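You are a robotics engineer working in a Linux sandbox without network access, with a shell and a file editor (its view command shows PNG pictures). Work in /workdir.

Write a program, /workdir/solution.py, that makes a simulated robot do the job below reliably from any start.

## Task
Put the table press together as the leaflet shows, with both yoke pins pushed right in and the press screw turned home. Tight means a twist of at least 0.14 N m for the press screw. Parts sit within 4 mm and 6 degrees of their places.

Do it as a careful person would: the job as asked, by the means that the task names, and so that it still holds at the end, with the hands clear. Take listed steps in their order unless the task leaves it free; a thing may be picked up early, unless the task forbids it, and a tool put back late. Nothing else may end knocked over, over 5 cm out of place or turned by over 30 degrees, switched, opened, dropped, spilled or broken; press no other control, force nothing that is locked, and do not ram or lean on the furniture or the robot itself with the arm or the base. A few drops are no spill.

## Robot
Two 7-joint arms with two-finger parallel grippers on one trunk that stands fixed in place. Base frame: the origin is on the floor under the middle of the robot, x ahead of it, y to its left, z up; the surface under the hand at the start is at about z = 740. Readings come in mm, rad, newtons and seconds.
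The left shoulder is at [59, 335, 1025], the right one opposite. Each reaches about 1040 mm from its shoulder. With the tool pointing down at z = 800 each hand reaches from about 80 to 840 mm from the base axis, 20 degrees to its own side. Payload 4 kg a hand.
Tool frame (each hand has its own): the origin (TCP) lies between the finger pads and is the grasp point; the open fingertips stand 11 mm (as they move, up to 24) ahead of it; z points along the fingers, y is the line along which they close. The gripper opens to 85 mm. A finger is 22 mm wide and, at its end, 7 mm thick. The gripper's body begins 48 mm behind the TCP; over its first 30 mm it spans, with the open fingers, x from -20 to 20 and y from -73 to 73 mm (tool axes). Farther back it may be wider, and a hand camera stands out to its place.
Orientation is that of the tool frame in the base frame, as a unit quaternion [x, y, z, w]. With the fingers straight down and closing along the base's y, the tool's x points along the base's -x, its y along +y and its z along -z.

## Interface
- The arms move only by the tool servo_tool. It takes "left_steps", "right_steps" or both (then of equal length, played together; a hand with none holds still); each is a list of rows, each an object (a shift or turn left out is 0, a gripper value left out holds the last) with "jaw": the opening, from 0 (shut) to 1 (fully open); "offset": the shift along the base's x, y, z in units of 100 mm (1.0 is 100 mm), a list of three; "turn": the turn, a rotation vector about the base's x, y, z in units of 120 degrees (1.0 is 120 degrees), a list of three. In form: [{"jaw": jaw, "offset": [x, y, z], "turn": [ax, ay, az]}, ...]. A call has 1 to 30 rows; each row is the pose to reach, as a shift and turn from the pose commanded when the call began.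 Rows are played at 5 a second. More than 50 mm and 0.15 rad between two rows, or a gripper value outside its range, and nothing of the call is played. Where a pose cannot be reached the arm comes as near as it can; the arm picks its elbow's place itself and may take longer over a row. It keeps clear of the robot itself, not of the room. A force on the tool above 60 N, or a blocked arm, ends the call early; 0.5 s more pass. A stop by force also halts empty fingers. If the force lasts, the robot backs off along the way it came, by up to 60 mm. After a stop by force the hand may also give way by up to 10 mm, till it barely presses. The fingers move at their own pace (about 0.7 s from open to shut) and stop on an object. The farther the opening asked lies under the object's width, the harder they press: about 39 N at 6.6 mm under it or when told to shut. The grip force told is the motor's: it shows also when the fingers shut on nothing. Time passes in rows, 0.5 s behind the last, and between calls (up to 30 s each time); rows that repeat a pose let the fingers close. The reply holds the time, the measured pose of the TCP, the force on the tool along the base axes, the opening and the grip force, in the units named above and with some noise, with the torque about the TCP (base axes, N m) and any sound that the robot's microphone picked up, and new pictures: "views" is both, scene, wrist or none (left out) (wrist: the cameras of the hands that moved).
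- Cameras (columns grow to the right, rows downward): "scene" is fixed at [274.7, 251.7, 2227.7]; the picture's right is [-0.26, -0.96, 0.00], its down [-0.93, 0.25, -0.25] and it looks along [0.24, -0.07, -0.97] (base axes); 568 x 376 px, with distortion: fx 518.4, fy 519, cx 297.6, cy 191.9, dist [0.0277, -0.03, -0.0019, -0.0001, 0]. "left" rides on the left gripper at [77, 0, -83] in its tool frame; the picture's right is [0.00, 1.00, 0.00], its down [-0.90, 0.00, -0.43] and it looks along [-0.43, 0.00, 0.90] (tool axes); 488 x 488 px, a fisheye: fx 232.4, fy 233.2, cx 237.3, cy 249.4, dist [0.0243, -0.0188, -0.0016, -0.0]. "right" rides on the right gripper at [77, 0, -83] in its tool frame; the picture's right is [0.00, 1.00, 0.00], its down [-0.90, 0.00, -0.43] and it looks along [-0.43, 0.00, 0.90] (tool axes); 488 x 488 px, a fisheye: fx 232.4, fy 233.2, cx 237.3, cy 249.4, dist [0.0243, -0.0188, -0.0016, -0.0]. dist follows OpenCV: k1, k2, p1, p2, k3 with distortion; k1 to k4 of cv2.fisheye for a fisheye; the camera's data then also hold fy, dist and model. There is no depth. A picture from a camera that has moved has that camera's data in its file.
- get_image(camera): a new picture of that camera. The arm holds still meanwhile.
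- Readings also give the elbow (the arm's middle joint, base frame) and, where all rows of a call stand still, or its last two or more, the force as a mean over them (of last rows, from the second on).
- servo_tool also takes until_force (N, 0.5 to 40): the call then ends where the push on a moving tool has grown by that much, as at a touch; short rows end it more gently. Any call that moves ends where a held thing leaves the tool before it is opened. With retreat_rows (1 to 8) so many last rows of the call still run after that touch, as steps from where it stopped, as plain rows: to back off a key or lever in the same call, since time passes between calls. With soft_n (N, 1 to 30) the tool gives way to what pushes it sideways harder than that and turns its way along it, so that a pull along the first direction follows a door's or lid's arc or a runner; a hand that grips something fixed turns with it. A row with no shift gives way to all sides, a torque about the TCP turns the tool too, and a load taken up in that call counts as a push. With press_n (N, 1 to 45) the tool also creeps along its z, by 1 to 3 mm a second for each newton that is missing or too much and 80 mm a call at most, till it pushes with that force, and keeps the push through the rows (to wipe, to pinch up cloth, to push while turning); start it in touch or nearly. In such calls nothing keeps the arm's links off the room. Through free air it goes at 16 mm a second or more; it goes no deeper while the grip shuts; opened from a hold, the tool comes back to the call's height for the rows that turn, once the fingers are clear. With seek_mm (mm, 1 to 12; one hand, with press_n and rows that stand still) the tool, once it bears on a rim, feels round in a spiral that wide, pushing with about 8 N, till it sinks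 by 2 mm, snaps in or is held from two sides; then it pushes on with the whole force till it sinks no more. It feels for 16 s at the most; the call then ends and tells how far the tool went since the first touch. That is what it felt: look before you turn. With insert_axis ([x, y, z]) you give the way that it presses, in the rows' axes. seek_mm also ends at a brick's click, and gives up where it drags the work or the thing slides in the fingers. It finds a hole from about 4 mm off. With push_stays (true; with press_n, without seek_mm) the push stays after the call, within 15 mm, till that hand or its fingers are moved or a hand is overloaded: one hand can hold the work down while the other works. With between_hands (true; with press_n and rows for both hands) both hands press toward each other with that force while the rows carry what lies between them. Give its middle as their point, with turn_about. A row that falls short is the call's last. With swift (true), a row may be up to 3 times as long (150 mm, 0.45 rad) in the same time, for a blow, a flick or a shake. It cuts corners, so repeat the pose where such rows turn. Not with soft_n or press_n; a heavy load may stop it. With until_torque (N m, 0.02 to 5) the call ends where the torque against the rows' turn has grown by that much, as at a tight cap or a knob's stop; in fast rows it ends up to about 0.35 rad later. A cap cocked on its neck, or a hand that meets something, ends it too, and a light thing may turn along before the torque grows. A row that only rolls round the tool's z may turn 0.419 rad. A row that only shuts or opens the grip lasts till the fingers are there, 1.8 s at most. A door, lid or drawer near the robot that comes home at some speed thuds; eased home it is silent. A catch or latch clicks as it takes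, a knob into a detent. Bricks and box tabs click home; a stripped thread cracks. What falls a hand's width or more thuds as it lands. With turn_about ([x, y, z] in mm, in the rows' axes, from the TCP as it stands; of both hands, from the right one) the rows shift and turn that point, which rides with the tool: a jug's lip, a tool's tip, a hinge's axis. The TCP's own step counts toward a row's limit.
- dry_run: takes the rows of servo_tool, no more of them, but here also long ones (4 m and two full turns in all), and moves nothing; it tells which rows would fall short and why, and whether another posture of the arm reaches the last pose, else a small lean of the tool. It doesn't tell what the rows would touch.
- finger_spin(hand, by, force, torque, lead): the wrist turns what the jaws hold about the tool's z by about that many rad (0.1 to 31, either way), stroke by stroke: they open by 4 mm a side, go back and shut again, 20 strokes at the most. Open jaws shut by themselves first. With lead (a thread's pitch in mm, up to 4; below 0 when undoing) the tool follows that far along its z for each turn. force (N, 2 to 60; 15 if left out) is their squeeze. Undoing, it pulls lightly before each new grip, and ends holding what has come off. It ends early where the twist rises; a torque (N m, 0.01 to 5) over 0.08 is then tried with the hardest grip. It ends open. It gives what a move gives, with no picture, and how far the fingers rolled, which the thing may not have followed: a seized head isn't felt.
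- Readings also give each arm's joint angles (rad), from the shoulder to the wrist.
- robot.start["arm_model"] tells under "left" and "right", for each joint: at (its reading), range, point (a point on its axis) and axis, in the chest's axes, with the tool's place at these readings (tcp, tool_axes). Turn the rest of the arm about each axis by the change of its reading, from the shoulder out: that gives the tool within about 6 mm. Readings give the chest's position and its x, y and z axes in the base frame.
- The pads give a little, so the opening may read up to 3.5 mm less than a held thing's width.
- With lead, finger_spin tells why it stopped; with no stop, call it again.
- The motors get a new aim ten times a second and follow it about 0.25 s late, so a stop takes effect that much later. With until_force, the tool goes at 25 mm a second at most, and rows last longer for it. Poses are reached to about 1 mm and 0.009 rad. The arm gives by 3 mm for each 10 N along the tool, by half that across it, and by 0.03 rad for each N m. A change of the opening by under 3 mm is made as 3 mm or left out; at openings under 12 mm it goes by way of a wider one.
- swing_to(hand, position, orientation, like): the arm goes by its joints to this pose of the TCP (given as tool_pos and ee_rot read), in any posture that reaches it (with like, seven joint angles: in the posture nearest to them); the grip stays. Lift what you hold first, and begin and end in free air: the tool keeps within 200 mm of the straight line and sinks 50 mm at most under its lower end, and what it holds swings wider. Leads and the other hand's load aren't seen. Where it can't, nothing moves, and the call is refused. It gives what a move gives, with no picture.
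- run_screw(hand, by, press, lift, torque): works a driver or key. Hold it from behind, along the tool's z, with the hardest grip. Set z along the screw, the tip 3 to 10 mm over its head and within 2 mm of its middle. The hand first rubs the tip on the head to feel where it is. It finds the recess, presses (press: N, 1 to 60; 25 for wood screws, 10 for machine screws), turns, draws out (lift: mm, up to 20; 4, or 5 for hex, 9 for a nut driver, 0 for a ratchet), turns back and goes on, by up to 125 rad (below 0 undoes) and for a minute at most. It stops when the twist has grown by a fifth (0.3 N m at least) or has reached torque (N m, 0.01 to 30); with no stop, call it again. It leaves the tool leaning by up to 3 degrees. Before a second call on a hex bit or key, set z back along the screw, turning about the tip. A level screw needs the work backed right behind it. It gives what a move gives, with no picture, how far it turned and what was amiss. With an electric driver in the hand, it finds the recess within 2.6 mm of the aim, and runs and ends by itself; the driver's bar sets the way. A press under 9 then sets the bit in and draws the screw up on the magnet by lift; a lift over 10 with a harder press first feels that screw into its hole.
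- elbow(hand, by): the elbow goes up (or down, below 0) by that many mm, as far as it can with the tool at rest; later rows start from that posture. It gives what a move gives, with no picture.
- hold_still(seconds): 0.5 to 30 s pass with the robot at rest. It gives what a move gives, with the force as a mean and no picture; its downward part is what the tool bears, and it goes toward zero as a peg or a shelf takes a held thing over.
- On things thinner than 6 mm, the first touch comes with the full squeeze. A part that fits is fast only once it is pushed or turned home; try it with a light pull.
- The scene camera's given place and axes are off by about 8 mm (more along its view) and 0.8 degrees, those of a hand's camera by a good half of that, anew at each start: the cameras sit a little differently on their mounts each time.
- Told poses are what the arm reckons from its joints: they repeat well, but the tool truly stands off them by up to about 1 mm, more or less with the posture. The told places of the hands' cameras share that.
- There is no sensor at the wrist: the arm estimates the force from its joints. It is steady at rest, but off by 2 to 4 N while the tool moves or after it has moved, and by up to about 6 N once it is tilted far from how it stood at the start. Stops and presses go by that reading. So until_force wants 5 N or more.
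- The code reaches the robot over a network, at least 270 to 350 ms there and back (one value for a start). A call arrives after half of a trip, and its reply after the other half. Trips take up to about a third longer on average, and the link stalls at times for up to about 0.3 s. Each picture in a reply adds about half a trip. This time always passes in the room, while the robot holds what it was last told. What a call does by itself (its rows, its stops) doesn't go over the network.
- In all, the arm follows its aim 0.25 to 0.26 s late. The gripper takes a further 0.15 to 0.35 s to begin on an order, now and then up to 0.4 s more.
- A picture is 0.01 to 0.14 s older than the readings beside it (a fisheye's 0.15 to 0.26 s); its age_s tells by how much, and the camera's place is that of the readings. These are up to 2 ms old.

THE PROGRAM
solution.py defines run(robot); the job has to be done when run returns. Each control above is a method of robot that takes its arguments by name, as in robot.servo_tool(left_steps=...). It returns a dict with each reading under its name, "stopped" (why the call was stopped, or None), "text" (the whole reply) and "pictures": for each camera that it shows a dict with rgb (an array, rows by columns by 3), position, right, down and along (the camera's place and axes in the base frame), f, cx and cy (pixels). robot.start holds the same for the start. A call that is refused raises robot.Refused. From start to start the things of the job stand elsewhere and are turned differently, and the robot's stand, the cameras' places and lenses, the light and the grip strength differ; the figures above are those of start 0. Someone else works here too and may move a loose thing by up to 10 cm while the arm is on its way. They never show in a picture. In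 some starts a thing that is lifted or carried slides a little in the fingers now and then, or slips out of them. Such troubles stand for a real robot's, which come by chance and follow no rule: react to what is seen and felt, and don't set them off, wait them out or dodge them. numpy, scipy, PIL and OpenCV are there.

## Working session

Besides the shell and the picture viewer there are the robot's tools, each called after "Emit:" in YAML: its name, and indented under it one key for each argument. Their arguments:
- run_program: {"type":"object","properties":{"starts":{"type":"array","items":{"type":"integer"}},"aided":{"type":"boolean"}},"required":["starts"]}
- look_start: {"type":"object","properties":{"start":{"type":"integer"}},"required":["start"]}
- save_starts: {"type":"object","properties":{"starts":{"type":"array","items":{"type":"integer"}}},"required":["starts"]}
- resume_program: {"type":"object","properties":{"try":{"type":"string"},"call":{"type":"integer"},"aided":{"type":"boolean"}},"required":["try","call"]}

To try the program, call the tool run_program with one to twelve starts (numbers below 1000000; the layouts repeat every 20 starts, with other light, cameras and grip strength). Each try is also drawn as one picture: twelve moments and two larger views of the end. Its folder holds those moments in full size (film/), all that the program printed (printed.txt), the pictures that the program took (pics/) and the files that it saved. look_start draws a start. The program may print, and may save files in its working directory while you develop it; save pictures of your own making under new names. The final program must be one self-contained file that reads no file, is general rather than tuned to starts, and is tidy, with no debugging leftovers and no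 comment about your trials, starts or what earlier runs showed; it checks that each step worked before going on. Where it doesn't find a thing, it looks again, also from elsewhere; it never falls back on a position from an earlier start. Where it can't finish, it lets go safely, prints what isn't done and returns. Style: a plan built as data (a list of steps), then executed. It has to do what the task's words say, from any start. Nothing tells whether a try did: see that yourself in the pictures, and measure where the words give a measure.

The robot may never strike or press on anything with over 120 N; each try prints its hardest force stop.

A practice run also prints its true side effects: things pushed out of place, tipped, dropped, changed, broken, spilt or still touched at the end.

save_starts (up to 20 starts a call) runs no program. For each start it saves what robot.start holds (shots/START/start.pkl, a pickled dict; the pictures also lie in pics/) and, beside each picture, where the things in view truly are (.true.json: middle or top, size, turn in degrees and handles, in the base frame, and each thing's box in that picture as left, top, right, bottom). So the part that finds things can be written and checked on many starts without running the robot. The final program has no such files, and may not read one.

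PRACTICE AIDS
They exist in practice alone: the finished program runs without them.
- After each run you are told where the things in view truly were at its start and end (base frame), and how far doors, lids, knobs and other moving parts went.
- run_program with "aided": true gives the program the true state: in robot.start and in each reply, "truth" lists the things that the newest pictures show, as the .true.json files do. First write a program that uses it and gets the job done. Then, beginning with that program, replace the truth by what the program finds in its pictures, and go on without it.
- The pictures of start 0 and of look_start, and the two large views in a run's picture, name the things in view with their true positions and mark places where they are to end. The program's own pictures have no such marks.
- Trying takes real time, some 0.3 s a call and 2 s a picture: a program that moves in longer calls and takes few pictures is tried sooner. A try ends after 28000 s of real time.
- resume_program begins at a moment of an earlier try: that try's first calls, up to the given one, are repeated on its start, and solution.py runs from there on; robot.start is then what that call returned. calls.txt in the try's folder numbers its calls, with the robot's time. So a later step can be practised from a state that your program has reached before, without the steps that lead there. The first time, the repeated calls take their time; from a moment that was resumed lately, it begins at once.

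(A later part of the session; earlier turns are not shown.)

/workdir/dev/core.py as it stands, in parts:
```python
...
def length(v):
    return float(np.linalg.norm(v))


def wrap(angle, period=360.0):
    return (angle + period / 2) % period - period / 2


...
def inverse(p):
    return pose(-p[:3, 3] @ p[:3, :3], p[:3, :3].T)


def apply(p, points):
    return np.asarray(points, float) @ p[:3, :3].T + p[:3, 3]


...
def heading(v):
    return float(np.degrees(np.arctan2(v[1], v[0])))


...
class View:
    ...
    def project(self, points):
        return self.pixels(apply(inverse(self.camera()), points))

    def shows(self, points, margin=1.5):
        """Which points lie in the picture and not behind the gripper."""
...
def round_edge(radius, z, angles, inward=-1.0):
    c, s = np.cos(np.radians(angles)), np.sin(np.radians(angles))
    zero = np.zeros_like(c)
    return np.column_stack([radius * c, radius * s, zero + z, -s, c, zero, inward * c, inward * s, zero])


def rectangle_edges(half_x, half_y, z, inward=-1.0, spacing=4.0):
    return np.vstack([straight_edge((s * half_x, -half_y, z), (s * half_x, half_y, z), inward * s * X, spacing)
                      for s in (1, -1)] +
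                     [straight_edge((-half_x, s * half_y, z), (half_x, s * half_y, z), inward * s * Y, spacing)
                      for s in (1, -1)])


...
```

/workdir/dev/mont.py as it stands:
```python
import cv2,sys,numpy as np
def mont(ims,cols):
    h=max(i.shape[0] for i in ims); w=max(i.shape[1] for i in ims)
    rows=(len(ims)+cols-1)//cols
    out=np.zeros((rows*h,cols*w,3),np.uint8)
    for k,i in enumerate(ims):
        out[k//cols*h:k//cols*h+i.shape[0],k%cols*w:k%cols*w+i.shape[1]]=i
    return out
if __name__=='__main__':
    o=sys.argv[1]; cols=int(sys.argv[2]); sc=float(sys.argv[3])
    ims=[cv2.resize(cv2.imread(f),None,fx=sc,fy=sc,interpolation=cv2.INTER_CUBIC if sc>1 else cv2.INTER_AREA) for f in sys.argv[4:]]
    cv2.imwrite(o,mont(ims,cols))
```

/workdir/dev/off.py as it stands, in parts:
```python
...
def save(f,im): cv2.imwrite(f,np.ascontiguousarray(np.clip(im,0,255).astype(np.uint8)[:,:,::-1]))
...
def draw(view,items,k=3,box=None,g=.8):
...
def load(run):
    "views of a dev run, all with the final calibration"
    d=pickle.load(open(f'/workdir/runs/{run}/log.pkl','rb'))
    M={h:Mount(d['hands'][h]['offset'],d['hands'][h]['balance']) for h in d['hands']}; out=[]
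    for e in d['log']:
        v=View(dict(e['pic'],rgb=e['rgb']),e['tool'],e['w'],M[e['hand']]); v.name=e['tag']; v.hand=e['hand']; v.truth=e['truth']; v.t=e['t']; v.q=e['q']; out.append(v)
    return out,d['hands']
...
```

View /workdir/v/a.png

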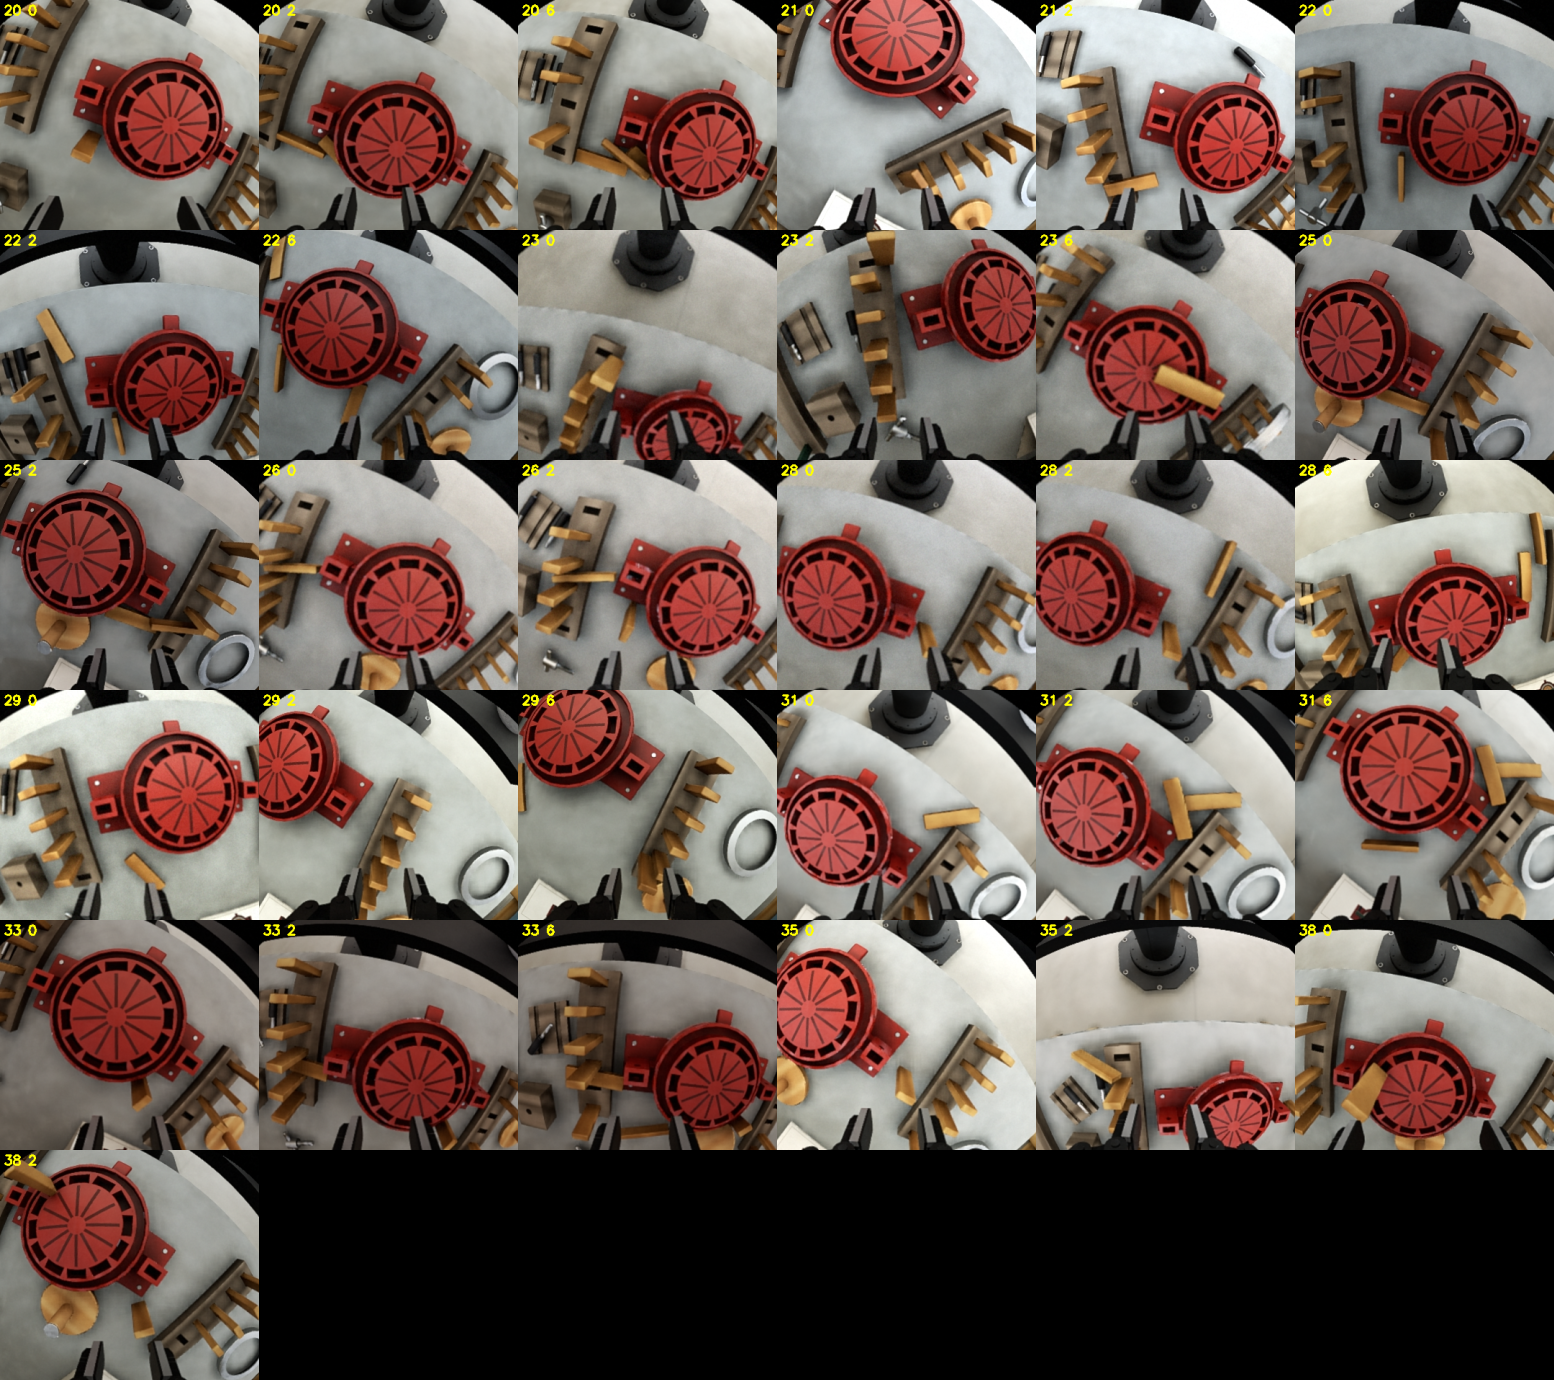

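View /workdir/v/b.png

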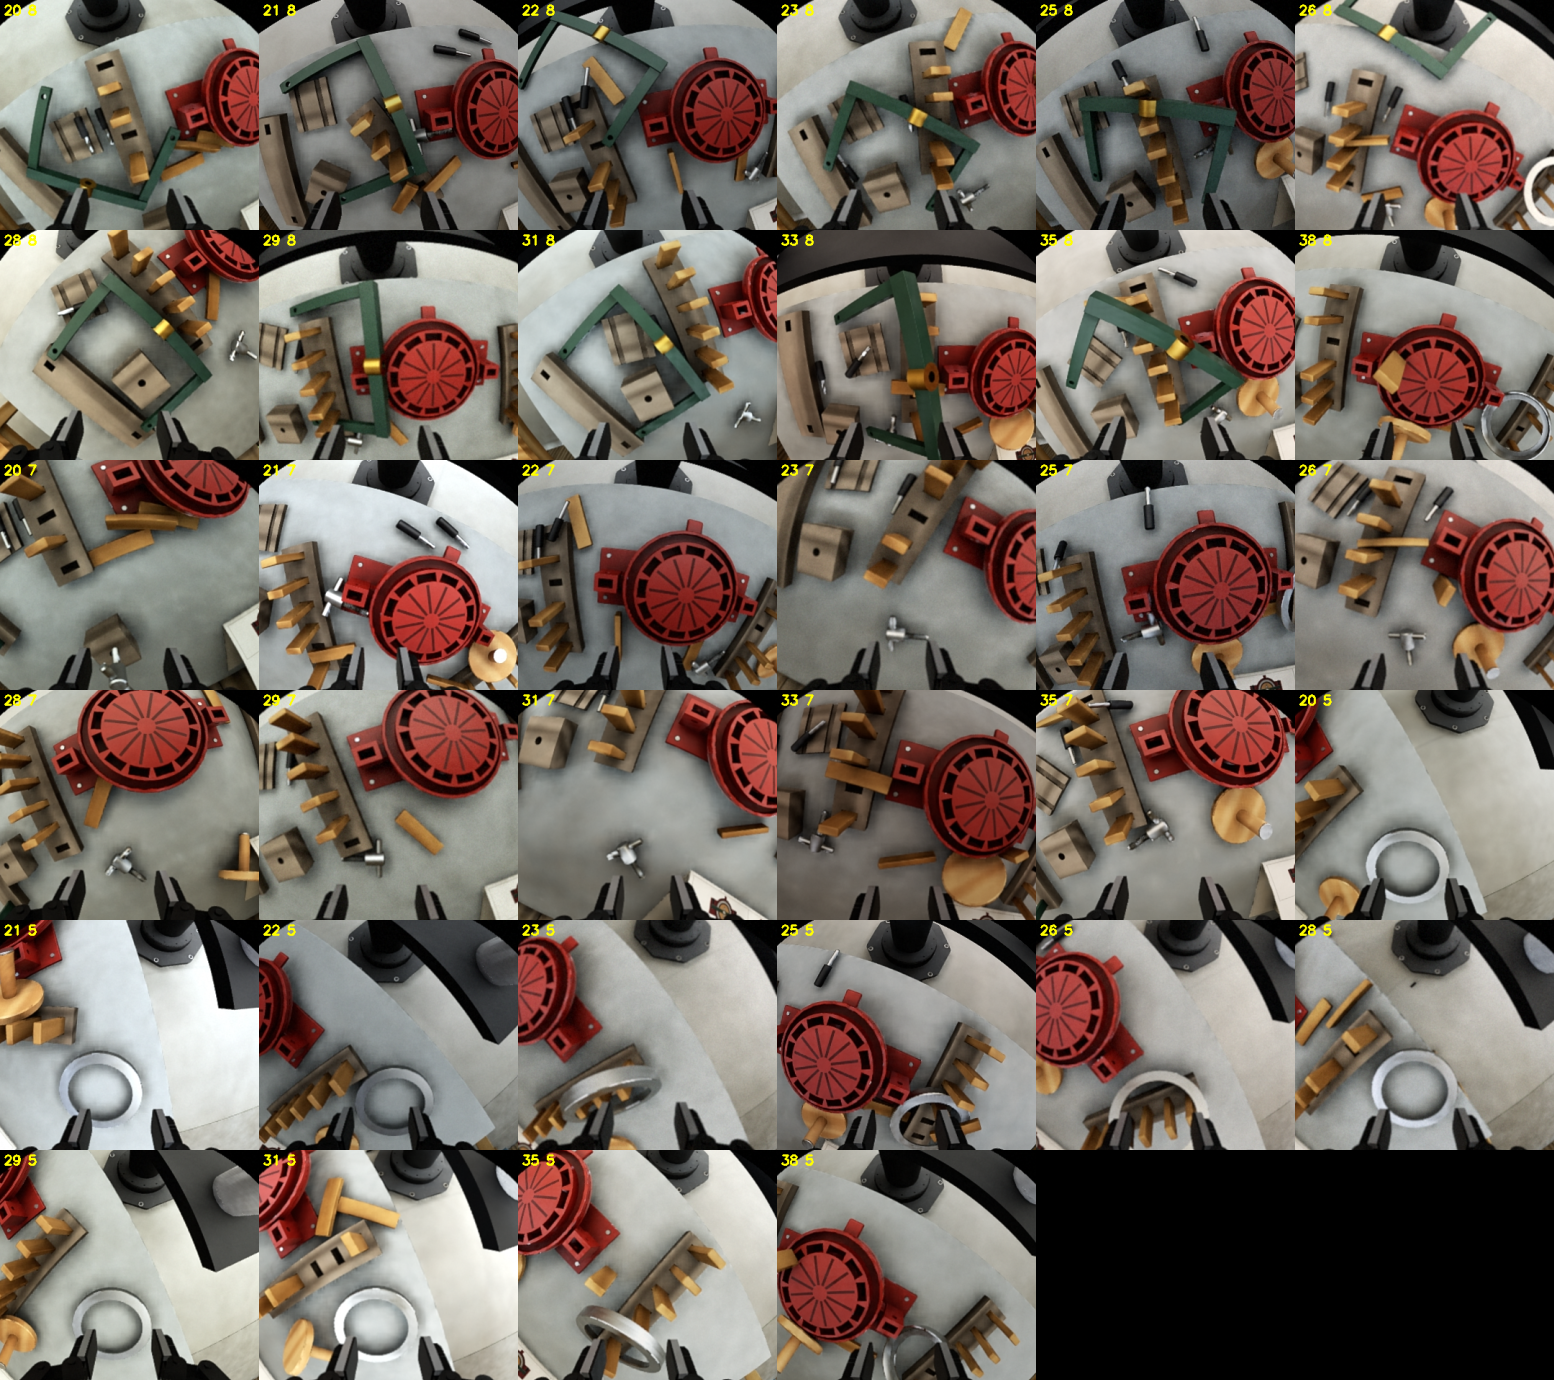

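```bash
cd /workdir && cat > /tmp/a.py <<'E'
import sys; sys.path.insert(0,'/workdir/dev')
from off import *
best=[]
for d in sorted(glob.glob('runs/02[01]_*')):
    r=d.split('/')[1]; vs,H=load(r)
    for i,v in enumerate(vs):
        B=H[v.hand]['base']; e=apply(inverse(B),v.eye); P=apply(B,[[0,0,-50]])
        if v.shows(P)[0] and np.linalg.norm(v.project(P)[0]-v.centre)<190:
            best.append((np.degrees(np.arctan2(e[2]+30,length(e[:2])-93)),length(e),r,i,heading(e)))
best.sort()
ims=[]; used=[]
for b in best:
    if b[1]>420 or any(abs(wrap(b[4]-u))<25 for u in used): continue
    used.append(b[4]); print(np.round(b[0]),round(b[1]),b[2:])
    vs,H=load(b[2]); v=vs[b[3]]; B=H[v.hand]['base']
    a=np.arange(0,360,6)
    o=np.vstack([round_edge(93,-9,a),round_edge(93,-30,a)]); o2=rectangle_edges(50,140,-56.6,spacing=8)
    ims.append(draw(v,[(B,o),(B,o2)],k=3,box=170,g=.55))
    if len(ims)==6: break
save('v/a.png',mont(ims,3))
E
python3 /tmp/a.py
```

```text
30.0 337 ('021_start33', 37, -117.35727861390095)
32.0 245 ('020_start60', 66, 138.34841252836378)
41.0 413 ('021_start38', 40, -36.15534249774548)
43.0 347 ('021_start20', 42, -91.90937115499943)
43.0 412 ('021_start31', 45, 96.13315613652927)
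48.0 323 ('020_start49', 23, 62.60189762126252)
```

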